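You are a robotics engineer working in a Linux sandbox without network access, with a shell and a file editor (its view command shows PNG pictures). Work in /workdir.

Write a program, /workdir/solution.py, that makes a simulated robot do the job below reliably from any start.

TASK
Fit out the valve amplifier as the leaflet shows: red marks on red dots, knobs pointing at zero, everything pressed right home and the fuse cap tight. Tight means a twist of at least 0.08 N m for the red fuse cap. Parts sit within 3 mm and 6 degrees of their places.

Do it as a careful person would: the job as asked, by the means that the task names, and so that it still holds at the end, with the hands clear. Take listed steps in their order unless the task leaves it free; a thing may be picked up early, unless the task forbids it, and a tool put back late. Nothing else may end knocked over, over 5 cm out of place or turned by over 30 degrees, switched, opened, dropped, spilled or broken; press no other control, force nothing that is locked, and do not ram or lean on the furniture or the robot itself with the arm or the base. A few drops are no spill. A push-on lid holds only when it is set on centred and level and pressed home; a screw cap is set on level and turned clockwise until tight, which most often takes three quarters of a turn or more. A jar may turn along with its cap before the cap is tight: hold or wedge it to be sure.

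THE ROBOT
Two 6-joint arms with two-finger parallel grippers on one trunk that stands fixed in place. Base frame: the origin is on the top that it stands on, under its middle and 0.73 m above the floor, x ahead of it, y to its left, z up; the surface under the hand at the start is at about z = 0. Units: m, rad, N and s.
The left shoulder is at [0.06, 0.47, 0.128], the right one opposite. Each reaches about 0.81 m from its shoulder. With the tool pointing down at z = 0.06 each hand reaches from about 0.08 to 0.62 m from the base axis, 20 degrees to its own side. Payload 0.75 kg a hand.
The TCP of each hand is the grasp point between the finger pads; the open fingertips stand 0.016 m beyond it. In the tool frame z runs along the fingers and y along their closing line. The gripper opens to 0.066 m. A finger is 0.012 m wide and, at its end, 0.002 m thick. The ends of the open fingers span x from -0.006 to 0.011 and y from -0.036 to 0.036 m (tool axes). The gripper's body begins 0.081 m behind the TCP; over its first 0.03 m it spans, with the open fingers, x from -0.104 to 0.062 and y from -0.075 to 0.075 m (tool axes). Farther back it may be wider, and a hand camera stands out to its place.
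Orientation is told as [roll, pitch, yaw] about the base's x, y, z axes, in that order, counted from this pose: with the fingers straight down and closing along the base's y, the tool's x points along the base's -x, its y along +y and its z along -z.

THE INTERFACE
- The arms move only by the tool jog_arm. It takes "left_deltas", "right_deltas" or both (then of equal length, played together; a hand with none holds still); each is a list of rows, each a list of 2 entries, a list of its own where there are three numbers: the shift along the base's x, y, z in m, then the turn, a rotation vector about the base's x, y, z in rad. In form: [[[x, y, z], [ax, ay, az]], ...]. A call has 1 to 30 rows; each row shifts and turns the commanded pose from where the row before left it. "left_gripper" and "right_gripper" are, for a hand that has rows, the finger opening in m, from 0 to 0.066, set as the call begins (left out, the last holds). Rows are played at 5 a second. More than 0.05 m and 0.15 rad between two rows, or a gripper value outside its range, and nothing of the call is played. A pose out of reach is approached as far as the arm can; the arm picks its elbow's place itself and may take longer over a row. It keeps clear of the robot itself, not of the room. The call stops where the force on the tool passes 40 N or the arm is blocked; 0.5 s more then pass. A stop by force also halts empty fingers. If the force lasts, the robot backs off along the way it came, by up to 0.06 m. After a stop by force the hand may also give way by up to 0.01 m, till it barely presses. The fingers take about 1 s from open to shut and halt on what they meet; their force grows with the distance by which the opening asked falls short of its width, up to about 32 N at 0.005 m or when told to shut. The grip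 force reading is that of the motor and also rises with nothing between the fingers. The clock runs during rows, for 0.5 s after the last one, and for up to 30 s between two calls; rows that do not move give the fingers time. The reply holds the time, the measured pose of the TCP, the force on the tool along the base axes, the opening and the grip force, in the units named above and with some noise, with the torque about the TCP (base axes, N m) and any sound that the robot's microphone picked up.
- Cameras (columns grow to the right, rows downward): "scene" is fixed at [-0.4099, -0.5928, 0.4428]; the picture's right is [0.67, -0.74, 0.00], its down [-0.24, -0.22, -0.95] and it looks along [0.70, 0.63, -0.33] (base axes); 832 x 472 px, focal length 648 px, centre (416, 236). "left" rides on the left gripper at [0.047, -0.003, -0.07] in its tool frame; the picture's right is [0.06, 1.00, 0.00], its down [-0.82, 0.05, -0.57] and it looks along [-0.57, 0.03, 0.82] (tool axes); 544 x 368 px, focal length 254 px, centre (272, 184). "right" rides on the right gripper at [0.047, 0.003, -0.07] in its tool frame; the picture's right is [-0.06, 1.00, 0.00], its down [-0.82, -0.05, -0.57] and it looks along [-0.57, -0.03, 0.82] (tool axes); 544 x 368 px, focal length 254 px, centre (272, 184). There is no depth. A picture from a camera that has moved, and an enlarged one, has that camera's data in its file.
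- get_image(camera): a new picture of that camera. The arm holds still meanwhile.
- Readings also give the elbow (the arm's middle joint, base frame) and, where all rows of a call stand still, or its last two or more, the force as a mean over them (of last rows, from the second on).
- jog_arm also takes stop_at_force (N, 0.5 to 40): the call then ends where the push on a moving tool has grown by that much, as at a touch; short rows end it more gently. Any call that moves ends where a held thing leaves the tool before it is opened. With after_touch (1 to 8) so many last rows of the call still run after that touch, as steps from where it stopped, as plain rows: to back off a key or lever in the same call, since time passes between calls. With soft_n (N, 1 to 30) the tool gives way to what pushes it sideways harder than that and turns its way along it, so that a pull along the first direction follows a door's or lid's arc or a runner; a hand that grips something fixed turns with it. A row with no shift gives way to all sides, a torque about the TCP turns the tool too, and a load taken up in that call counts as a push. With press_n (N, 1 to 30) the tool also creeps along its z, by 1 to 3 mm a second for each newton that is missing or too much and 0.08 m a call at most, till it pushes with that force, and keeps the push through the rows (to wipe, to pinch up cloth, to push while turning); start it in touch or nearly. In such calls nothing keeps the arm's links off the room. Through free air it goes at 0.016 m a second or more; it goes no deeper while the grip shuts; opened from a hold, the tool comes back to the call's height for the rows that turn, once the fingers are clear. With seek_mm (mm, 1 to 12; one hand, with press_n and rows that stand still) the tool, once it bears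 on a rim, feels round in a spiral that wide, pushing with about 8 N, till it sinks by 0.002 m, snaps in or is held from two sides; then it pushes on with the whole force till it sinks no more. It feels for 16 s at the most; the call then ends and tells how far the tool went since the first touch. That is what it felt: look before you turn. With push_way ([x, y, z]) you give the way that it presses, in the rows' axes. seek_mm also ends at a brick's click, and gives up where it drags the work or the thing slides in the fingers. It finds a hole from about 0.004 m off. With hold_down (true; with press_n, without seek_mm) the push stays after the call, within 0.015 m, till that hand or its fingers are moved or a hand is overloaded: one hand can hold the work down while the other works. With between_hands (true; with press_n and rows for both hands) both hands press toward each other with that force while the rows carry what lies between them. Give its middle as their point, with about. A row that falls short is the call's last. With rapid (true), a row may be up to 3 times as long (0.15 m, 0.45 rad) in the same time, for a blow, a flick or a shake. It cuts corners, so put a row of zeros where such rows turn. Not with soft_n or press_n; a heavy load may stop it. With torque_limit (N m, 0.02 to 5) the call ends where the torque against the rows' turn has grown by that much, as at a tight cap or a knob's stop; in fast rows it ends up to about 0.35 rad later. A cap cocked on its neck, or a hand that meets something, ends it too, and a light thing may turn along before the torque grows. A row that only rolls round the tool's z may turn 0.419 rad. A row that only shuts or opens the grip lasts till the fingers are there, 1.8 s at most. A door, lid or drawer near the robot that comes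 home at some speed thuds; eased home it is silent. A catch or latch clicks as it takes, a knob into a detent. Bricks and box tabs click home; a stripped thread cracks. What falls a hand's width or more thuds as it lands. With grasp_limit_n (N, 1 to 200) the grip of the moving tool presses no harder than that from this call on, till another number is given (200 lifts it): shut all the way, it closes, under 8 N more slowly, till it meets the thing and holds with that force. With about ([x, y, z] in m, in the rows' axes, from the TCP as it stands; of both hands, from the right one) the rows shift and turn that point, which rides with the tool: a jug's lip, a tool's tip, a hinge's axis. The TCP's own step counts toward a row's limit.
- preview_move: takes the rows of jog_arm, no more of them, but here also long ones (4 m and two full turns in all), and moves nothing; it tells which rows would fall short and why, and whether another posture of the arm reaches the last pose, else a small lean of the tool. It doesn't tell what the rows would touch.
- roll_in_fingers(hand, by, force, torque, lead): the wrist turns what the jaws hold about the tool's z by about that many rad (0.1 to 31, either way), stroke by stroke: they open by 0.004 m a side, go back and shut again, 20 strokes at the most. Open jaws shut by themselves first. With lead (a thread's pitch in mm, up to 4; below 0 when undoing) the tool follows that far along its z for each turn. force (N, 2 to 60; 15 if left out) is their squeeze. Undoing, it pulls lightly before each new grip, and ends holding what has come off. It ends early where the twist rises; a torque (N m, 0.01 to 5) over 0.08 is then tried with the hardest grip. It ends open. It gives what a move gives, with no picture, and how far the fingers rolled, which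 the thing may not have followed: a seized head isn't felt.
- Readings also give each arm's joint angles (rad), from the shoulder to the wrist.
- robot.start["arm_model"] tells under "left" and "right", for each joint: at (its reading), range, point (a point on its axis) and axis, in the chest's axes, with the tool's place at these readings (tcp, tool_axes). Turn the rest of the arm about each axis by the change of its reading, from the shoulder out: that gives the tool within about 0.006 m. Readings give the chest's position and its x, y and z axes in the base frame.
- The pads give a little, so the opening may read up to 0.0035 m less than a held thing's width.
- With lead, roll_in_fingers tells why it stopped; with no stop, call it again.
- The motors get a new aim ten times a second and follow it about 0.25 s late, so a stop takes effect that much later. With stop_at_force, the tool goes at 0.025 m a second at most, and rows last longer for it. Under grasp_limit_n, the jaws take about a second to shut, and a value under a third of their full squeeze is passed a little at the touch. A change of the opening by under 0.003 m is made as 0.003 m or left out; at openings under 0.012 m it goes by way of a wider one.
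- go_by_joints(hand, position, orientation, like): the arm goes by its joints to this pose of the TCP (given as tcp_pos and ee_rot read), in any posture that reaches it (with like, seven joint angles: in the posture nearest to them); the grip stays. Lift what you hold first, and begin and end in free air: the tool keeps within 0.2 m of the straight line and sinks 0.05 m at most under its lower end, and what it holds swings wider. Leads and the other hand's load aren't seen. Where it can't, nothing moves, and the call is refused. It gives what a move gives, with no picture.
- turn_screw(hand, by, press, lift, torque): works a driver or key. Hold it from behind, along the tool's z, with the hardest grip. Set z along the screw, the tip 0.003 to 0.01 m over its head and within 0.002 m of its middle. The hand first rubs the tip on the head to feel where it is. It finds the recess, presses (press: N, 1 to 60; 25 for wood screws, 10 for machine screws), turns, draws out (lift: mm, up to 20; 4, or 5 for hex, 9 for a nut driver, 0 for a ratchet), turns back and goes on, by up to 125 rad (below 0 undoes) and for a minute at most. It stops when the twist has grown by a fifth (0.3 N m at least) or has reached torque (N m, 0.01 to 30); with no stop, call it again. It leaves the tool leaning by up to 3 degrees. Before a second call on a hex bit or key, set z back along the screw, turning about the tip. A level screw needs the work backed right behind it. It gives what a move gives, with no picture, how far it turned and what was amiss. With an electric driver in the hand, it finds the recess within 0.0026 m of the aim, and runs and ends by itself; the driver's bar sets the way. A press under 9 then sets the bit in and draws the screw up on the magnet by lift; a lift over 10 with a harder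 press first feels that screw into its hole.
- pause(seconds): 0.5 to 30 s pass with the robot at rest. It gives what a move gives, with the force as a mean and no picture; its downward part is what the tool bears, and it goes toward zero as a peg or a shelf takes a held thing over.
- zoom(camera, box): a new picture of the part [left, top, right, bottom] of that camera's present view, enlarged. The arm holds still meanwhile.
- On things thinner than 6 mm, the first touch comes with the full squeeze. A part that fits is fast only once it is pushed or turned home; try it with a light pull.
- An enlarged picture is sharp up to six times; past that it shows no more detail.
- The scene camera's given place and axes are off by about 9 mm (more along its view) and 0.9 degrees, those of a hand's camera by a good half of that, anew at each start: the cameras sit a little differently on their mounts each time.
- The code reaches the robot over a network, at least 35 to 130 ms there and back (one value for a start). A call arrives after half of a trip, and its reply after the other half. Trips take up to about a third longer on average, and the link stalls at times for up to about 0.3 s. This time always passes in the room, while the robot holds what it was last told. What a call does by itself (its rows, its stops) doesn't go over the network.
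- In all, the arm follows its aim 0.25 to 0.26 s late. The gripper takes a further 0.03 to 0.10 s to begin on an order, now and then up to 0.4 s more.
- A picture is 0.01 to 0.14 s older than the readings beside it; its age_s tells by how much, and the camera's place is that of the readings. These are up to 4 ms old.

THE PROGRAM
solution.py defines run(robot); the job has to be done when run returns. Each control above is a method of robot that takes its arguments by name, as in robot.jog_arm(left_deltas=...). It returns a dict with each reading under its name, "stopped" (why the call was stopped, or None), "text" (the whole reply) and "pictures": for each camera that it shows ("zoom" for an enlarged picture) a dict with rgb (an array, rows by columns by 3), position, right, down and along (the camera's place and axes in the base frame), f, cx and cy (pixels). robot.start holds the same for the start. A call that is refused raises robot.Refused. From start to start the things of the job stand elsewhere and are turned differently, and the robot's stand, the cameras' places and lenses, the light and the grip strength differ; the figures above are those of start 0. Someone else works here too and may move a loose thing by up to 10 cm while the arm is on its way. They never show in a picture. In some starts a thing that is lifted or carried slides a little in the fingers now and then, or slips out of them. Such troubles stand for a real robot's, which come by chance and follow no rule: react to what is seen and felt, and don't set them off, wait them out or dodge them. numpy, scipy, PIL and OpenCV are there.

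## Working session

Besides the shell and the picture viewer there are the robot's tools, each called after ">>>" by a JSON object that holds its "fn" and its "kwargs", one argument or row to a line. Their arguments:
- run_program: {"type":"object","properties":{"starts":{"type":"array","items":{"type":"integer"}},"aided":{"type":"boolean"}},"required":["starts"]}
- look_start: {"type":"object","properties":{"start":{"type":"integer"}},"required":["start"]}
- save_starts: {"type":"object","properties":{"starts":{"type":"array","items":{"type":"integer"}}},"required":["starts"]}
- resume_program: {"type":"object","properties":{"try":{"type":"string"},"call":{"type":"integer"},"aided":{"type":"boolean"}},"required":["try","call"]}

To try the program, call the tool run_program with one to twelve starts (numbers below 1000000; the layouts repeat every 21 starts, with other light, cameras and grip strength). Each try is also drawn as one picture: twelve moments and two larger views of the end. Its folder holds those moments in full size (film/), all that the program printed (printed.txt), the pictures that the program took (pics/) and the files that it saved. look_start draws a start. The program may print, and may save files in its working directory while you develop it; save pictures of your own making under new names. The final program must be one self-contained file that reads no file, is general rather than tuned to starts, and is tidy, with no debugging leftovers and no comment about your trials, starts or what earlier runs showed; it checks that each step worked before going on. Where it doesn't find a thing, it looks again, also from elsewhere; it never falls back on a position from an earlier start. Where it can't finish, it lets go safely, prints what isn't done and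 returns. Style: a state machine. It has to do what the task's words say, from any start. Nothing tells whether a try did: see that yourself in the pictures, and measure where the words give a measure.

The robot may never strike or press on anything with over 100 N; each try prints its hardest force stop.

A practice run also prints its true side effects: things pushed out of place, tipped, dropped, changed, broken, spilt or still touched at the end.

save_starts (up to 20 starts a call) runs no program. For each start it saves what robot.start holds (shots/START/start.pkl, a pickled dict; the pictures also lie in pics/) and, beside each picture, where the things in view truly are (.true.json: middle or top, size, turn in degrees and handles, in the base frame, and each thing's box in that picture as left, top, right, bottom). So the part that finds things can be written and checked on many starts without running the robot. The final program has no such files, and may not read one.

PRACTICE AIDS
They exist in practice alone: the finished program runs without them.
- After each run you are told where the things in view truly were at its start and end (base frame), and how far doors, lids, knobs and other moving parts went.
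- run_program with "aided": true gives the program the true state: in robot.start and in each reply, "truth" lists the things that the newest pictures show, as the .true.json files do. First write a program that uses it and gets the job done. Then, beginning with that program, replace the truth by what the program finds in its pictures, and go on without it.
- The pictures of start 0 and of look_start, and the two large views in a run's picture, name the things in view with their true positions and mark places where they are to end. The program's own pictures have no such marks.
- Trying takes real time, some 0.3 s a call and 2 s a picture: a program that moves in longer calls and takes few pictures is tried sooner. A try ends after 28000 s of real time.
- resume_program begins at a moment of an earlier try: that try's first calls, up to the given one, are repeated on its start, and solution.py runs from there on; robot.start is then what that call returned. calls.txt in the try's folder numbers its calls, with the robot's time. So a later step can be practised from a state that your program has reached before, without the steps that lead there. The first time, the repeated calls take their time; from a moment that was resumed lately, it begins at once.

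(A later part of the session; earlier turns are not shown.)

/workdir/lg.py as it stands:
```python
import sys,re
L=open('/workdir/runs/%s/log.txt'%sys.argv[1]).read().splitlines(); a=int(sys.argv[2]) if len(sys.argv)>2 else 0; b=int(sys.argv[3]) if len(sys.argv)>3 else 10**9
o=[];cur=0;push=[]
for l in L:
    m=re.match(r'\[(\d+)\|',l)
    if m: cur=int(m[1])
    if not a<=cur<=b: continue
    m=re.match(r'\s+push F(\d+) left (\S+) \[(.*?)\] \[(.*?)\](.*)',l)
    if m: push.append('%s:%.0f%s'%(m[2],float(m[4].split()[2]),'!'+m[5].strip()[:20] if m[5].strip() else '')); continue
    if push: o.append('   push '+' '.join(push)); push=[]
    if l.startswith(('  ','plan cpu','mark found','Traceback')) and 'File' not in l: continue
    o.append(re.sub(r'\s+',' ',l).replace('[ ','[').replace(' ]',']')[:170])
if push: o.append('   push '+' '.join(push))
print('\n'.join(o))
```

```bash
cd /workdir; python3 lg.py 022_start24 | cut -c1-190 | head -230
```

```text
[108|183] CHECKPOINT large valve
[111|186] locate [1] valve block 0.70 d [3.8 3.3 2.5 -0.1 0.5 89.8] 
[114|189] locate [2] large valve 0.56 d [1.6 5.2 2.1 0.1 -0. 105.] 
[114|189] mark [3] large valve 0.56 d [0.4 0.2 0.6 -0.2 0.2 2.2] mark 0.00 0
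[117|193] mark [4] large valve 0.42 d [-0.9 -0.4 -1.4 0.7 0.3 -109.4] mark 0.40 24
[120|196] mark [5] large valve 0.43 d [-1.1 -0.5 -1.7 0.1 -0.1 -106.1] mark 0.53 50
[120|196] grip left cost 0.17 h54 w39 tilt 15 eye [-4. -70. 119.]
[123|199] last look [6] large valve 0.49 d [0.5 -0.5 0.5 -0.4 0.1 -0.] 
[126|204] closed 35.2 F 32.9 miss [-0.3 0.2 0.7 -0.1 -0.2 -0.]
[128|206] slid {'score': 0.515, 'kept': 0.527}
[128|206] held [7] large valve 0.53 d [-0. -0.1 -0. 0. -0.3 0.7] 
[128|206] place {'cost': 0.102, 'index': np.int64(-1)}
[131|209] slid {'score': 0.495, 'kept': 0.505}
[131|209] held [8] large valve 0.50 d [-0.3 0.1 0.3 0.2 0.4 0.7] 
[135|216] measure [9, 10] large valve 0.53 d [0.1 0.3 -0.9 -0.4 -0.2 -0.3] counts (19, 42) ERR [1.6 -0.8 33.6 0.1 0. 0.3]
[141|222] measure [11, 12] large valve 0.50 d [0.1 -0. 0. 0. -0.1 -0.1] counts (19, 39) ERR [-0.1 0. 5.7 -0. -0.2 -0.3]
   push 23.5:1 23.1:2 18.4:0 18.3:2 14.9:2 12.5:8 10.2:5 9.6:6 8.5:7 8.4:11 8.0:15 7.7:16 7.0:20 2.4:20 2.4:17 2.4:24 2.2:23 -0.1:23
short -0.003085589207250323
[162|241] measure [13, 14] large valve 0.55 d [0.1 -1. 3.6 -0.5 -0.4 -0.3] counts (17, 37) ERR [0.1 -0.3 -16.1 -0.2 -0.3 -0.1]
[165|245] CHECKPOINT capacitor
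[170|254] locate [16] valve block 0.78 d [0.6 0.1 0.2 -0.4 -0.5 0.] 
[173|256] locate [17] capacitor 0.73 d [3.4 0.8 5.4 -0.1 -4.8 -0.] 
[173|256] mark [18] capacitor 0.66 d [0.1 -0.1 0. -0.1 -0.2 -18.6] mark 0.00 0
[176|259] mark [19] capacitor 0.55 d [0.2 -0.6 -0.1 0.2 -0.2 -27.1] mark 0.00 14
[179|265] mark [20] capacitor 0.48 d [-0.2 0.1 -0.1 0.3 -0.3 87.7] mark 0.52 46
[179|265] grip left cost 8.26 h32 w34 tilt 68 eye [93. 9. 16.]
[182|272] last look [21] capacitor 0.72 d [0.7 0.2 0.4 0.3 -0.5 -0.] 
[185|277] closed 31.8 F 33.3 miss [-0.4 -0.7 0.4 0.2 0.4 -0.3]
[187|279] slid {'score': 0.464, 'kept': 0.485}
[187|279] held [22] capacitor 0.49 d [-0.2 0.7 -0.5 -0.2 0.1 6.8] 
[187|279] place {'cost': 6.91, 'index': np.int64(27)}
[190|285] slid {'score': 0.351, 'kept': 0.347}
[190|285] held [23] capacitor 0.35 d [-0.1 -0.5 0. -0.7 0.2 -9.3] 
[195|296] above rest [0.8 0.1 21. 0.2 -0. 0.3]
   push 20.9:-0 17.6:2 14.2:2 11.5:1 8.1:2 5.0:2 4.5:8
[205|308] CHECKPOINT capacitor
[208|310] locate [24] capacitor 0.63 d [-0.1 0.2 1.1 -0. -1.8 -45.] 
[208|310] mark [25] capacitor 0.68 d [0. 0.2 -0.3 0.3 -1. 45.3] mark 0.65 18
[208|310] grip left cost 4.22 h32 w34 tilt 22 eye [16. 4. 126.]
[211|314] last look [26] capacitor 0.86 d [-0.1 -0.2 0.6 -0. 0. 0.] 
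[214|319] closed 32.2 F 33.0 miss [0.4 -0.1 0.6 -0.3 -0.1 -0.]
[216|321] slid {'score': 0.789, 'kept': 0.788}
[216|321] held [27] capacitor 0.79 d [0.5 -0.3 -1.2 0. 0.5 1.4] 
[216|321] place {'cost': 3.292, 'index': np.int64(-1)}
[216|321] GO FAILED no free way for the left arm [-0.91 0.85 0.62 -0.24 1.36 -2.49]
[216|321] STEP FAILED 3 Traceback (most recent call last):
 File "/workdir/exp/harness.py", line 97, in try_steps
 File "/workdir/exp/harness.py", line 70, in simple_step
 File "/workdir/core.py", line 1851, in arrive
 File "/workdir/exp/harness.py", line 91, in go
 File "/workdir/core.py", line 1474, in go
core.Setback: no free way for the left arm

[220|325] slid {'score': 0.824, 'kept': 0.814}
[220|325] held [28] capacitor 0.81 d [0. -0.1 -0.3 -0.1 -0. 0.9] 
[223|332] above rest [0.2 -0.2 19.6 0. 0. -0.]
   push 22.6:1 19.5:1 17.2:1 14.8:2 11.5:2 8.3:1 4.3:2 4.2:9
[235|346] CHECKPOINT fuse
[240|353] locate [29] fuse 0.56 d [2.1 1.4 -0.5 0. 0. 87.] 
[240|353] grip right cost 0.37 h27 w6 tilt 7 eye [-30. 17. 118.]
[243|358] last look [30] fuse 0.88 d [0.4 0. -0.1 -0. 0. -0.] 
[248|367] closed 4.8 F 33.2 miss [-0.6 -1.9 0.4 0.5 0.2 -0.]
[250|370] slid {'score': 0.0, 'kept': 0.0}
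[250|370] held [31] fuse 0.00 d [0. 0. 0. 0. 0. 0.] 
[250|370] place {'cost': 0.025, 'index': np.int64(-17)}
[253|372] slid {'score': 0.0, 'kept': 0.0}
[253|372] held [32] fuse 0.00 d [0. 0. 0. 0. -0. 0.] 
[256|376] holder [33] holder 0.58 d [0.1 0.4 -0.1 -0. -0. -0.] 
[257|376] holder [34] holder 0.83 d [-0.1 0. -0.2 -0. 0. -0.] 
[257|376] measure [35, 36] fuse 0.46 d [-0.9 0. 2.1 0.3 1. -0.] counts (17, 30) ERR [-1.3 0.5 52.1 0.7 0.8 -0.1]
[260|379] holder [37] holder 0.52 d [0.1 0.2 -0.1 0. -0. -0.] 
[261|379] holder [38] holder 0.76 d [-0. 0. -0.1 -0. 0. 0.] 
[261|379] measure [39, 40] fuse 0.76 d [-0.3 -0.1 -0.3 0.2 0.9 -0.] counts (12, 30) ERR [-0. -0.8 21.2 -0.1 0.7 -0.2]
   push 22.1:8 22.1:12 22.1:11 22.0:16 22.0:17
short 0.0189965265747436
[268|385] holder [41] holder 0.52 d [0. 0.2 -0.1 0. -0. -0.] 
[269|385] holder [42] holder 0.77 d [-0. 0. -0.1 -0. 0. -0.] 
[269|385] measure [43, 44] fuse 0.67 d [0.7 -0.5 0.1 -1.5 -4.7 -0.] counts (12, 30) ERR [1.6 -0.8 19.2 -1.1 -4.7 -0.]
[272|390] CHECKPOINT fuse cap
[277|396] locate [46] fuse cap 0.65 d [-2.9 0.5 0.4 0.2 0.9 -103.] 
[277|396] grip right cost 0.56 h14 w22 tilt 0 eye [43. 14. 94.]
[280|403] last look [47] fuse cap 0.72 d [0.5 0.3 0.6 0.1 -0.1 0.] 
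[283|408] closed 20.4 F 32.5 miss [-0.9 1.4 1.4 0.2 -0.3 0.3]
[285|410] slid {'score': 0.723, 'kept': 0.623}
[285|410] held [48] fuse cap 0.72 d [-0.4 -1.6 -2.5 0.3 -0.4 -0.] 
[285|410] place {'cost': 0.437, 'index': np.int64(-9)}
[289|419] slid {'score': 0.631, 'kept': 0.619}
[289|419] held [49] fuse cap 0.62 d [0.2 0.1 0. -0.2 -0.3 -0.] 
[292|423] holder [50] holder 0.41 d [0.1 0.2 -0.2 0. 0. 0.] 
[293|423] holder [51] holder 0.42 d [-0.2 -0.2 -0. 0. -0. -0.] 
[293|423] measure [52, 53] fuse cap 0.41 d [0.3 -0.4 -0.5 2.5 -4.4 0.] counts (13, 27) ERR [1.5 -0.7 36.5 2. -4.4 0.3]
[300|436] holder [54] holder 0.67 d [-0.1 0.2 -0. 0. 0. 0.] 
[301|436] holder [55] holder 0.53 d [-0.3 -0.1 -0. 0. -0. -0.] 
[301|436] measure [56, 57] fuse cap 0.44 d [0.5 0.6 -0.6 2.9 -4.9 0.] counts (10, 26) ERR [0.3 0. 9.1 2.6 -5.2 -0.]
[302|436] holder [58] holder 0.72 d [-0.1 0.1 -0. 0. -0. -0.] 
[303|436] holder [59] holder 0.54 d [-0.2 0. -0. -0. -0. -0.] 
[303|436] measure [60, 61] fuse cap 0.45 d [0.1 0.1 0. 0.8 -1. 0.] counts (10, 27) ERR [0.4 0.1 9.1 3.4 -6.1 0.]
[304|436] holder [62] holder 0.69 d [-0. 0.1 -0. 0. -0. 0.] 
[305|436] holder [63] holder 0.52 d [-0.1 0. -0. 0. -0. -0.] 
[305|436] measure [64, 65] fuse cap 0.46 d [-0. -0. -0.2 0.5 -0.5 0.] counts (10, 27) ERR [0.4 0.1 8.9 3.9 -6.6 0.]
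[306|436] holder [66] holder 0.70 d [-0. 0.1 -0. 0. -0. 0.] 
[307|436] holder [67] holder 0.52 d [-0.1 0. -0. 0. -0. -0.] 
[307|436] measure [68, 69] fuse cap 0.46 d [-0. 0. -0.1 0.3 -0.1 0.] counts (10, 27) ERR [0.4 0.2 8.7 4.3 -6.8 0.1]
[308|436] holder [70] holder 0.69 d [-0. 0.1 -0. 0. -0. 0.] 
[309|436] holder [71] holder 0.54 d [-0.1 0.1 -0. 0. -0. -0.] 
[309|436] measure [72, 73] fuse cap 0.46 d [-0. 0. 0. 0.2 0.1 0.] counts (10, 27) ERR [0.4 0.2 8.7 4.4 -6.6 0.1]
   push 7.3:7 5.0:2 4.8:5 3.7:11 3.6:12
short 0.000564743317026994
[316|443] holder [74] holder 0.67 d [-0.1 -0.6 -0. 0. -0. 0.] 
[317|443] holder [75] holder 0.48 d [-0.3 -0.2 -0. 0. 0. 0.] 
[317|443] measure [76, 77] fuse cap 0.63 d [1.2 0.6 2.4 -0. 0.1 0.] counts (6, 28) ERR [0.5 0.3 3.1 0.1 0.6 -0.2]
t: 505.0
left_tcp_pos: [0.285, 0.0767, 0.165]
left_ee_rot: [-0.941, 0.646, 0.447]
left_wrist_force: [0.7, -0.8, 0.0]
left_mean force: [-0.11, -0.04, -0.54]
left_moment: [0.0, -0.03, -0.02]
left_opening: 0.0659
left_finger_force: 0.1
left_joint angles: [0.78, 0.003, 0.0, 2.166, 1.525, 0.653, 0.389]
left_elbow: [0.1031, 0.4271, 0.428]
right_tcp_pos: [0.3247, -0.1107, 0.0686]
right_ee_rot: [0.019, -0.203, -0.222]
right_wrist_force: [0.3, 1.3, -0.2]
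right_mean force: [0.68, 0.86, 0.33]
right_moment: [-0.06, 0.04, -0.02]
right_opening: 0.0655
right_finger_force: 0.1
right_joint angles: [1.018, 0.34, 0.0, 1.667, -0.211, 1.059, 1.333]
right_elbow: [0.1421, -0.3371, 0.3909]
chest position: [0.0001, -0.0001, 0.128]
chest axes: [[1.0, 0.0, 0.0], [0.0, 1.0, 0.0], [0.0, 0.0, 1.0]]
fingers rolled: 2.112
strokes: 3
stopped: the twist at the wrist rose to the torque asked for
[321|509] CHECKPOINT large knob
[326|514] locate [79] large knob 0.56 d [-4.6 -1.1 0.3 0.2 0.1 -114.] 
[326|514] mark [80] large knob 0.69 d [0. 0. 0.2 0.2 0.1 114.1] mark 0.94 32
[326|514] grip left cost 4.69 h13 w32 tilt 45 eye [15. -99. 41.]
[329|524] last look [81] large knob 0.65 d [0. -0.2 -0. -0.3 0.1 0.] 
[332|529] closed 30.7 F 32.6 miss [0.7 -0.1 1.1 0.1 0.2 -0.2]
[334|532] slid {'score': 0.755, 'kept': 0.299}
[334|532] held [82] large knob 0.75 d [-0.3 5.3 0.5 0.7 1. 11.6] 
[334|532] place {'cost': 3.362, 'index': np.int64(14)}
[337|536] slid {'score': 0.732, 'kept': 0.732}
[337|536] held [83] large knob 0.73 d [-0. 0.1 -0. 0.1 0.1 0.] 
[342|548] above rest [-1.1 -0.9 6.2 -0.2 0.3 -0.1]
   push 7.3:2 5.1:3 5.0:5 5.0:8
[349|556] CHECKPOINT large knob
[352|559] locate [84] large knob 0.60 d [1.6 2. 1.1 -0.4 -0.4 -150.] 
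[352|559] mark [85] large knob 0.70 d [0. 0. -0.2 -0.1 -0.1 151.] mark 0.93 34
[352|559] grip left cost 1.06 h13 w32 tilt 0 eye [-24. -45. 103.]
[355|562] last look [86] large knob 0.58 d [0.3 -0.2 0.2 0.1 -0.1 0.] 
[358|567] closed 31.1 F 33.0 miss [-0.3 -0.3 1.3 0. -0.2 -0.]
[360|569] slid {'score': 0.639, 'kept': 0.639}
[360|569] held [87] large knob 0.64 d [0.3 -0.6 -0.1 -0.1 -0.1 -0.4] 
[360|569] place {'cost': 1.026, 'index': np.int64(-1)}
[363|575] slid {'score': 0.639, 'kept': 0.638}
[363|575] held [88] large knob 0.64 d [-0.1 -0.1 0. 0. 0.2 0.] 
[367|579] measure [89, 90] large knob 0.55 d [0.2 0.3 -0.8 -0.3 0.2 -0.1] counts (11, 32) ERR [-0.7 -0.5 41.2 -0.4 0.6 -0.4]
[371|582] measure [91, 92] large knob 0.60 d [0. 0.1 -0.2 0.2 0.1 0.2] counts (9, 28) ERR [0.2 0.2 14.6 0.2 0.1 0.4]
   push 15.1:2 12.1:3 9.0:2 6.6:2 4.0:3 3.8:7 3.8:11 3.6:15 2.6:16 2.5:19 2.5:20 2.5:21 2.5:23 1.1:25 1.0:24 -1.1:25
short -0.004095980370670772
[390|598] measure [93, 94] large knob 0.62 d [0.1 0.2 3.9 -0.5 0.3 0.2] counts (8, 24) ERR [0.1 0.1 -0.4 -0.5 0.3 0.3]
[393|603] CHECKPOINT small knob
[398|608] locate [96] small knob 0.59 d [-4.6 1.3 0.5 0.1 -0.1 -140.] 
[398|608] mark [97] small knob 0.69 d [-0. 0. 0.1 0.1 0. 139.6] mark 0.92 22
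[398|608] grip left cost 1.46 h12 w22 tilt 15 eye [15. 22. 110.]
[401|610] last look [98] small knob 0.60 d [0.1 -0.2 -0.4 0. 0.1 -0.] 
[404|615] closed 21.8 F 33.2 miss [1. -0.1 1.3 0.3 -0.2 0.2]
[406|617] slid {'score': 0.621, 'kept': 0.62}
[406|617] held [99] small knob 0.62 d [0.3 -0.1 -0.2 0.4 0.5 -0.3] 
[406|617] place {'cost': 1.35, 'index': np.int64(-1)}
[410|627] slid {'score': 0.609, 'kept': 0.585}
[410|627] held [100] small knob 0.58 d [-0.5 0.5 0.2 0. -0.2 0.3] 
[410|627] GO FAILED no free way for the right arm [1.13 0.01 2.48 -2.99 0.53 -0.16]
[414|630] measure [101, 102] small knob 0.53 d [-0. -0.1 -1.7 1.3 -1. 0.] counts (13, 25) ERR [1.7 2.6 43.3 1.9 -1.2 0.2]
[422|642] measure [103, 104] small knob 0.56 d [0.1 0.2 1.2 -0.7 0.6 0.] counts (13, 18) ERR [-0.3 0.1 15.1 -0.6 0.8 0.1]
   push 15.2:2 14.5:2 9.0:3 6.6:2 4.9:3 4.2:4 4.0:8 4.0:12 4.0:15 3.1:17 3.1:22 3.1:26 3.1:28 3.1:31 3.1:35
short 0.0001157199783311481
[440|658] measure [105, 106] small knob 0.58 d [0.2 0.1 0.7 0.4 -0.3 0.1] counts (13, 16) ERR [0.1 0.3 0.4 0.7 -0.2 -0.]
[443|662] CHECKPOINT guard
[448|672] locate [108] guard 0.60 d [3.4 -2.1 -0. -0.4 -0.1 -0.1] 
[448|672] grip right cost 5.33 h125 w48 tilt 60 eye [-7. 46. 204.]
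[451|678] last look [109] guard 0.57 d [-0.1 0.9 -0.4 -0.3 -0.1 0.1] 
[456|687] closed 47.4 F 32.6 miss [-0.9 -1. 0.4 0.5 -0.3 0.6]
[458|690] slid {'score': 0.465, 'kept': 0.459}
[458|690] held [110] guard 0.46 d [1.1 -0.6 -0.5 -0.2 -0. 0.1] 
[458|690] place {'cost': 3.68, 'index': np.int64(217)}
[461|695] slid {'score': 0.422, 'kept': 0.423}
[461|695] held [111] guard 0.42 d [-0.1 0.9 0.5 0.4 0. -0.] 
[464|702] above rest [0. -0.6 4.4 -0.1 0. 0.1]
   push 6.3:0 3.8:1 3.6:3 3.3:7
[471|711] CHECKPOINT guard
[474|713] locate [112] guard 0.48 d [-1.4 -0.2 0.2 0.6 0.2 179.4] 
[474|713] grip left cost 0.62 h125 w12 tilt 23 eye [79. 5. 184.]
[479|723] last look [113] guard 0.48 d [1.1 -2.4 0.5 -0.6 0.3 0.4] 
[482|728] closed 11.5 F 33.1 miss [1.2 0.1 0.4 0.2 -0. 0.1]
[484|730] slid {'score': 0.466, 'kept': 0.471}
[484|730] held [114] guard 0.47 d [0.2 -1.2 -0.1 -0.9 -0.1 -0.1] 
[484|730] place {'cost': 0.225, 'index': np.int64(-1)}
[487|735] slid {'score': 0.462, 'kept': 0.459}
[487|735] held [115] guard 0.46 d [-0. -0.7 -0.1 -0.4 0. 0.1] 
[491|741] measure [116, 117] guard 0.42 d [-0.2 0.8 -0.1 0.4 -0.1 -0.2] counts (0, 27) ERR [0.1 -2.6 104.3 -0.7 0.1 0.2]
[495|746] measure [118, 119] guard 0.44 d [-1.1 2. -0.5 1.2 0.5 0.] counts (0, 21) ERR [-0.9 2.1 2.9 1.2 0.4 0.1]
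[501|755] measure [120, 121] guard 0.44 d [-0.1 0.4 -0.2 0.1 0. -0.1] counts (0, 25) ERR [-0.2 -0.4 3.2 -0.3 -0.1 -0.2]
   push 15.3:-2 15.1:1 9.9:0 6.9:0 4.8:0 4.0:6 3.9:9 3.8:12 3.8:12 3.8:17 3.6:19 3.7:19 3.7:23 -1.4:22
short -0.004354891830757709
[518|770] measure [122, 123] guard 0.19 d [-1. -2.4 0.8 -1.8 -0.9 -0.8] counts (0, 21) ERR [-0.9 0.4 -15. -0.7 -0.4 -0.5]
[518|770] STEP FAILED 8 Traceback (most recent call last):
 File "/workdir/exp/harness.py", line 97, in try_steps
 File "/workdir/exp/harness.py", line 70, in simple_step
 File "/workdir/core.py", line 1902, in measure
core.Setback: the guard does not show where the fingers should hold it

[522|778] slid {'score': 0.454, 'kept': 0.35}
[522|778] held [124] guard 0.45 d [-4.4 -2.2 -2. -0.6 0.9 0.2] 
[527|789] above rest [0.5 -0. 4.1 0.1 -0.1 -0.]
   push 7.8:4 7.0:6 4.0:10 4.1:11
```

```bash
cd /workdir; cat runs/024_start24/log.txt | cut -c1-220; head -c 3000 shots/3/pics/000_scene.true.json 2>/dev/null || ls shots/3 shots/3/*
```

```text
clear [ 8. 13. 13.  8.  7.  6.  7. 12. 13.  7.  6.  7.]
miss [ 0.5  1.  -2.2 -0.   0.2 -0. ]
closed 0.0207 [-0.06 -0.16 -0.08] ([([0.329, -0.11, 0.067], -85.0, 0)], [([0.361, 0.006, 0.048], -85.0)])
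[218|301] 0 roll 0.46 M -0.07 F [-0.3  0.   5.5] [ 0.1 -0.2 -0.1] None None 
[219|302] 1 roll 0.94 M -0.12 F [-0.4 -1.3  4.7] [ 0.2 -0.4 -0.2] None None ([([0.329, -0.11, 0.067], -139.0, 0)], [([0.361, 0.006, 0.048], -85.0)])
[221|304] 2 roll 1.42 M -0.07 F [-1.7 -1.1  6.6] [ 0.2 -0.5 -0.2] None None 
[222|305] 3 roll 1.90 M -0.10 F [1.3 0.8 8. ] [-0.1 -0.7 -0.3] None None ([([0.329, -0.11, 0.066], 167.0, 0)], [([0.361, 0.006, 0.048], -85.0)])
[224|307] 4 roll 2.38 M -0.12 F [-0.7 -0.2  9.5] [-0.3 -0.7 -0.5] None None 
[225|308] 5 roll 2.86 M -0.09 F [-1.9 -0.2  8.9] [-0.7 -0.7 -0.6] None None ([([0.329, -0.11, 0.066], 112.0, 0)], [([0.361, 0.006, 0.048], -85.0)])
[227|309] 6 roll 3.35 M -0.07 F [-1.1 -1.4  8.9] [-1.  -0.5 -0.7] None None 
[228|311] 7 roll 3.83 M -0.05 F [ 0.   1.2 10.8] [-1.  -0.2 -0.8] None None ([([0.329, -0.11, 0.066], 57.0, 0)], [([0.361, 0.006, 0.048], -85.0)])
[230|312] 8 roll 4.31 M -0.05 F [0.9 1.1 8.9] [-1.   0.1 -1. ] None None 
[231|314] 9 roll 4.80 M -0.08 F [-2.2 -2.   5.5] [-0.8  0.3 -1.1] None None ([([0.329, -0.11, 0.066], 2.0, 0)], [([0.361, 0.006, 0.048], -85.0)])
[233|315] 10 roll 5.27 M -0.08 F [-3.5 -2.9  6.6] [-0.4  0.4 -1.2] None None 
[234|316] 11 roll 5.75 M -0.07 F [-3.1 -2.   6.3] [-0.1  0.5 -1.5] None None ([([0.329, -0.11, 0.066], -53.0, 0)], [([0.361, 0.006, 0.048], -85.0)])
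clear [ 6. 11. 11.  7.  6.  6.  6. 11. 11.  6.  5.  6.]
miss [ 0.4  0.4  0.2  0.1 -0.1 -0.2]
closed 0.0211 [ 0.02  0.02 -0.03] ([([0.329, -0.11, 0.066], -53.0, 0)], [([0.361, 0.006, 0.048], -85.0)])
[247|342] 0 roll 0.47 M -0.12 F [-1.6 -3.8  1.7] [-0.  -0.1 -0.1] None None 
[248|344] 1 roll 0.95 M -0.13 F [3.5 2.  7.8] [-0.2 -0.  -0.3] None None ([([0.329, -0.11, 0.065], -107.0, 0)], [([0.361, 0.006, 0.048], -85.0)])
[250|345] 2 roll 1.42 M -0.09 F [3.3 2.7 9.4] [-0.2 -0.1 -0.5] None None 
[251|346] 3 roll 1.90 M -0.10 F [2.  0.9 9.2] [-0.2 -0.1 -0.7] None None ([([0.329, -0.11, 0.065], -162.0, 0)], [([0.361, 0.006, 0.048], -85.0)])
[253|348] 4 roll 2.38 M -0.07 F [ 2.8  0.5 10.2] [-0.3 -0.2 -0.7] None None 
[254|349] 5 roll 2.87 M -0.11 F [ 2.7  2.  10.1] [-0.4 -0.2 -0.8] None None ([([0.329, -0.11, 0.065], 143.0, 0)], [([0.361, 0.006, 0.048], -85.0)])
[256|351] 6 roll 3.35 M -0.11 F [-0.5 -1.5  4.5] [-0.5  0.1 -0.8] None None 
[257|352] 7 roll 3.83 M -0.13 F [-1.4 -2.   5.7] [-0.6  0.2 -0.9] None None ([([0.329, -0.11, 0.065], 89.0, 0)], [([0.361, 0.006, 0.048], -85.0)])
[259|353] 8 roll 4.32 M -0.09 F [-1.8 -3.9  4.5] [-0.6  0.2 -1. ] None None 
[260|355] 9 roll 4.80 M -0.07 F [-2.4 -3.7  6.4] [-0.5  0.3 -1.2] None None ([([0.329, -0.11, 0.064], 33.0, 0)], [([0.361, 0.006, 0.048], -85.0)])
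[262|356] 10 roll 5.27 M -0.14 F [-0.9 -1.8  7.5] [ 0.   0.  -1.4] None None 
[263|358] 11 roll 5.75 M -0.12 F [-0.6 -3.9  4. ] [ 0.   0.  -1.6] None None ([([0.329, -0.11, 0.064], -22.0, 0)], [([0.361, 0.006, 0.048], -85.0)])
clear [ 5. 10. 10.  6.  5.  5.  4. 10. 10.  5.  4.  5.]
miss [-0.1 -0.7 -1.  -0.1 -0.1  0.1]
closed 0.0196 [-0.09 -0.06 -0.05] ([([0.329, -0.11, 0.064], -23.0, 0)], [([0.361, 0.006, 0.048], -85.0)])
[276|383] 0 roll 0.46 M -0.13 F [1.1 0.8 4.6] [-0.  -0.  -0.1] None None 
[277|384] 1 roll 0.93 M -0.25 F [1.7 1.7 6.3] [ 0.1 -0.3 -0.1] None None ([([0.329, -0.11, 0.064], -78.0, 0)], [([0.361, 0.006, 0.048], -85.0)])
[279|386] 2 roll 1.42 M -0.24 F [ 1.1 -0.3  6.8] [ 2.6 -2.8 -0.1] None None 
[280|387] 3 roll 1.89 M -0.36 F [-1.6 -6.7 11.8] [ 2.9 -8.1 -0.5] None None ([([0.329, -0.11, 0.064], -86.0, 0)], [([0.361, 0.006, 0.048], -85.0)])
[282|388] 4 roll 2.38 M -0.27 F [-11.5 -18.6  11.5] [ -2.  -14.3  -2.4] None None 
[283|390] 5 roll 2.84 M 0.07 F [ 0.6 -0.1  3.6] [ -9.3 -15.6  -2.1] None stopped in row 4 (right hand): the held thing left the tool; the commanded pose is now the measured one ([([0.329, -0.11, 0.064], -85.0, 0)], [([0.
[285|392] 6 roll 3.29 M -0.13 F [-1.6 -0.6  5.1] [-12.9 -14.2  -2.1] None None 
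[286|393] 7 roll 3.75 M -0.15 F [-2.6  2.3  6.2] [-17.3 -11.3  -2.3] None None ([([0.329, -0.11, 0.064], -86.0, 0)], [([0.361, 0.006, 0.048], -85.0)])
[288|394] 8 roll 4.22 M -0.17 F [-2.8  3.3  4.8] [-19.8  -7.5  -2.5] None None 
[289|396] 9 roll 4.71 M -0.15 F [-1.5  7.1  4.9] [-20.2  -3.4  -2.6] None None ([([0.329, -0.11, 0.064], -85.0, 0)], [([0.361, 0.006, 0.048], -85.0)])
[291|397] 10 roll 5.20 M -0.10 F [-1.1  7.4  1.6] [-19.   -5.9  -5.7] None None 
[292|399] 11 roll 5.69 M -0.17 F [-0.8  9.2  1.1] [-21.2  -3.5  -5.6] None None ([([0.329, -0.11, 0.064], -85.0, 0)], [([0.361, 0.006, 0.048], -85.0)])
{"time_s": 0.0, "things": [{"name": "amplifier chassis", "centre": [0.361, 0.006, 0.048], "size": [0.304, 0.154, 0.095], "yaw": -85.0, "tilt": 0, "foot_top_z": [0.0, 0.095], "box": [409, 115, 551, 249]}, {"name": "small valve", "centre": [0.163, 0.281, 0.015], "size": [0.031, 0.031, 0.089], "yaw": -21.0, "tilt": 91, "foot_top_z": [-0.004, 0.034], "box": [330, 138, 348, 175]}, {"name": "small valve", "centre": [0.219, 0.139, 0.015], "size": [0.031, 0.031, 0.089], "yaw": 9.0, "tilt": 91, "foot_top_z": [-0.004, 0.034], "box": [380, 167, 412, 197]}, {"name": "large valve", "centre": [0.338, 0.237, 0.059], "size": [0.039, 0.039, 0.107], "yaw": -105.0, "tilt": 0, "foot_top_z": [0.005, 0.112], "box": [395, 101, 412, 127]}, {"name": "blue can capacitor", "centre": [0.433, 0.294, 0.017], "size": [0.034, 0.034, 0.078], "yaw": 26.0, "tilt": 90, "foot_top_z": [0.0, 0.034], "box": [402, 74, 434, 94]}, {"name": "red fuse cap", "centre": [0.199, -0.287, 0.011], "size": [0.022, 0.022, 0.022], "yaw": 103.0, "tilt": 0, "foot_top_z": [0.0, 0.022], "box": [510, 316, 522, 326]}, {"name": "large cream knob", "centre": [0.037, 0.081, 0.01], "size": [0.035, 0.035, 0.019], "yaw": 114.0, "tilt":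 0, "foot_top_z": [0.0, 0.019], "box": [348, 245, 363, 260]}, {"name": "small cream knob", "centre": [0.2, 0.023, 0.01], "size": [0.025, 0.025, 0.019], "yaw": 140.0, "tilt": 0, "foot_top_z": [0.0, 0.019], "box": [418, 218, 428, 229]}, {"name": "valve guard", "centre": [0.34, -0.283, 0.032], "size": [0.162, 0.064, 0.143], "yaw": -70.0, "tilt": 90, "foot_top_z": [0.0, 0.064], "box": [541, 232, 611, 312]}, {"name": "beech valve block", "centre": [0.305, 0.27, 0.011], "size": [0.124, 0.124, 0.021], "yaw": -90.0, "tilt": 0, "foot_top_z": [0.0, 0.021], "box": [350, 87, 421, 158]}, {"name": "beech fuse block", "centre": [0.179, -0.133, 0.008], "size": [0.04, 0.04, 0.016], "yaw": -87.0, "tilt": 0, "foot_top_z": [0.0, 0.016], "box": [451, 265, 475, 290]}, {"name": "leaflet", "centre": [0.582, 0.029, 0.133], "size": [0.42, 0.193, 0.265], "yaw": -91.0, "tilt": 0, "foot_top_z": [0.0, 0.265], "box": [448, 0, 671, 205]}, {"name": "green dotted key", "centre": [0.365, -0.398, 0.009], "size": [0.022, 0.14, 0.018], "yaw": -89.0, "tilt": 0, "foot_top_z": [0.0, 0.018], "box": [577, 282, 624, 332]}]}
```

```bash
cd /workdir; ls -la runs/022_start24 runs/022_start24/film | head -50; du -sh runs; df -h /workdir | tail -1; free -m; grep -n "text" runs/022_start24/calls.txt | head -2; head -5 runs/022_start24/calls.txt
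```

```text
runs/022_start24:
total 96484
drwxr-xr-x  6 agent agent     4096 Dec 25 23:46 .
drwxr-xr-x 31 agent agent     4096 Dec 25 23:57 ..
-rw-r--r--  1 agent agent  1690215 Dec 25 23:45 calls.pkl
-rw-r--r--  1 agent agent    10668 Jan  1  1970 calls.txt
drwxr-xr-x  2 agent agent     4096 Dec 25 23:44 cp
drwxr-xr-x  2 agent agent     4096 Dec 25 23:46 film
-rw-r--r--  1 agent agent  1580792 Jan  1  1970 film.png
-rw-r--r--  1 agent agent    21997 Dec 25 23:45 log.txt
drwxr-xr-x  2 agent agent    12288 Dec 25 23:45 pics
-rw-r--r--  1 agent agent        0 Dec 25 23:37 printed.txt
-rw-r--r--  1 agent agent 95446202 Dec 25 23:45 records.pkl
-rw-r--r--  1 agent agent      182 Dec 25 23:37 solution.py
drwxr-xr-x  2 agent agent     4096 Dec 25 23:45 t

runs/022_start24/film:
total 3292
drwxr-xr-x 2 agent agent   4096 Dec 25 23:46 .
drwxr-xr-x 6 agent agent   4096 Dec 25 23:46 ..
-rw-r--r-- 1 agent agent 308547 Jan  1  1970 00_182s.png
-rw-r--r-- 1 agent agent 271973 Jan  1  1970 01_204s.png
-rw-r--r-- 1 agent agent 269696 Jan  1  1970 02_240s.png
-rw-r--r-- 1 agent agent 273899 Jan  1  1970 03_272s.png
-rw-r--r-- 1 agent agent 275045 Jan  1  1970 04_303s.png
-rw-r--r-- 1 agent agent 273022 Jan  1  1970 05_354s.png
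-rw-r--r-- 1 agent agent 272536 Jan  1  1970 06_396s.png
-rw-r--r-- 1 agent agent 268636 Jan  1  1970 07_505s.png
-rw-r--r-- 1 agent agent 275133 Jan  1  1970 08_562s.png
-rw-r--r-- 1 agent agent 269188 Jan  1  1970 09_624s.png
-rw-r--r-- 1 agent agent 266934 Jan  1  1970 10_735s.png
-rw-r--r-- 1 agent agent 311932 Jan  1  1970 11_801s.png
757M	runs
/dev/vda        252G  2.3G   79G   3% /
               total        used        free      shared  buff/cache   available
Mem:            3984         294        3777          13          74        3690
Swap:              0           0           0
1 0.1 s preview_move
2 2.4 s jog_arm
3 2.5 s preview_move
4 7.2 s jog_arm
5 7.3 s get_image
```

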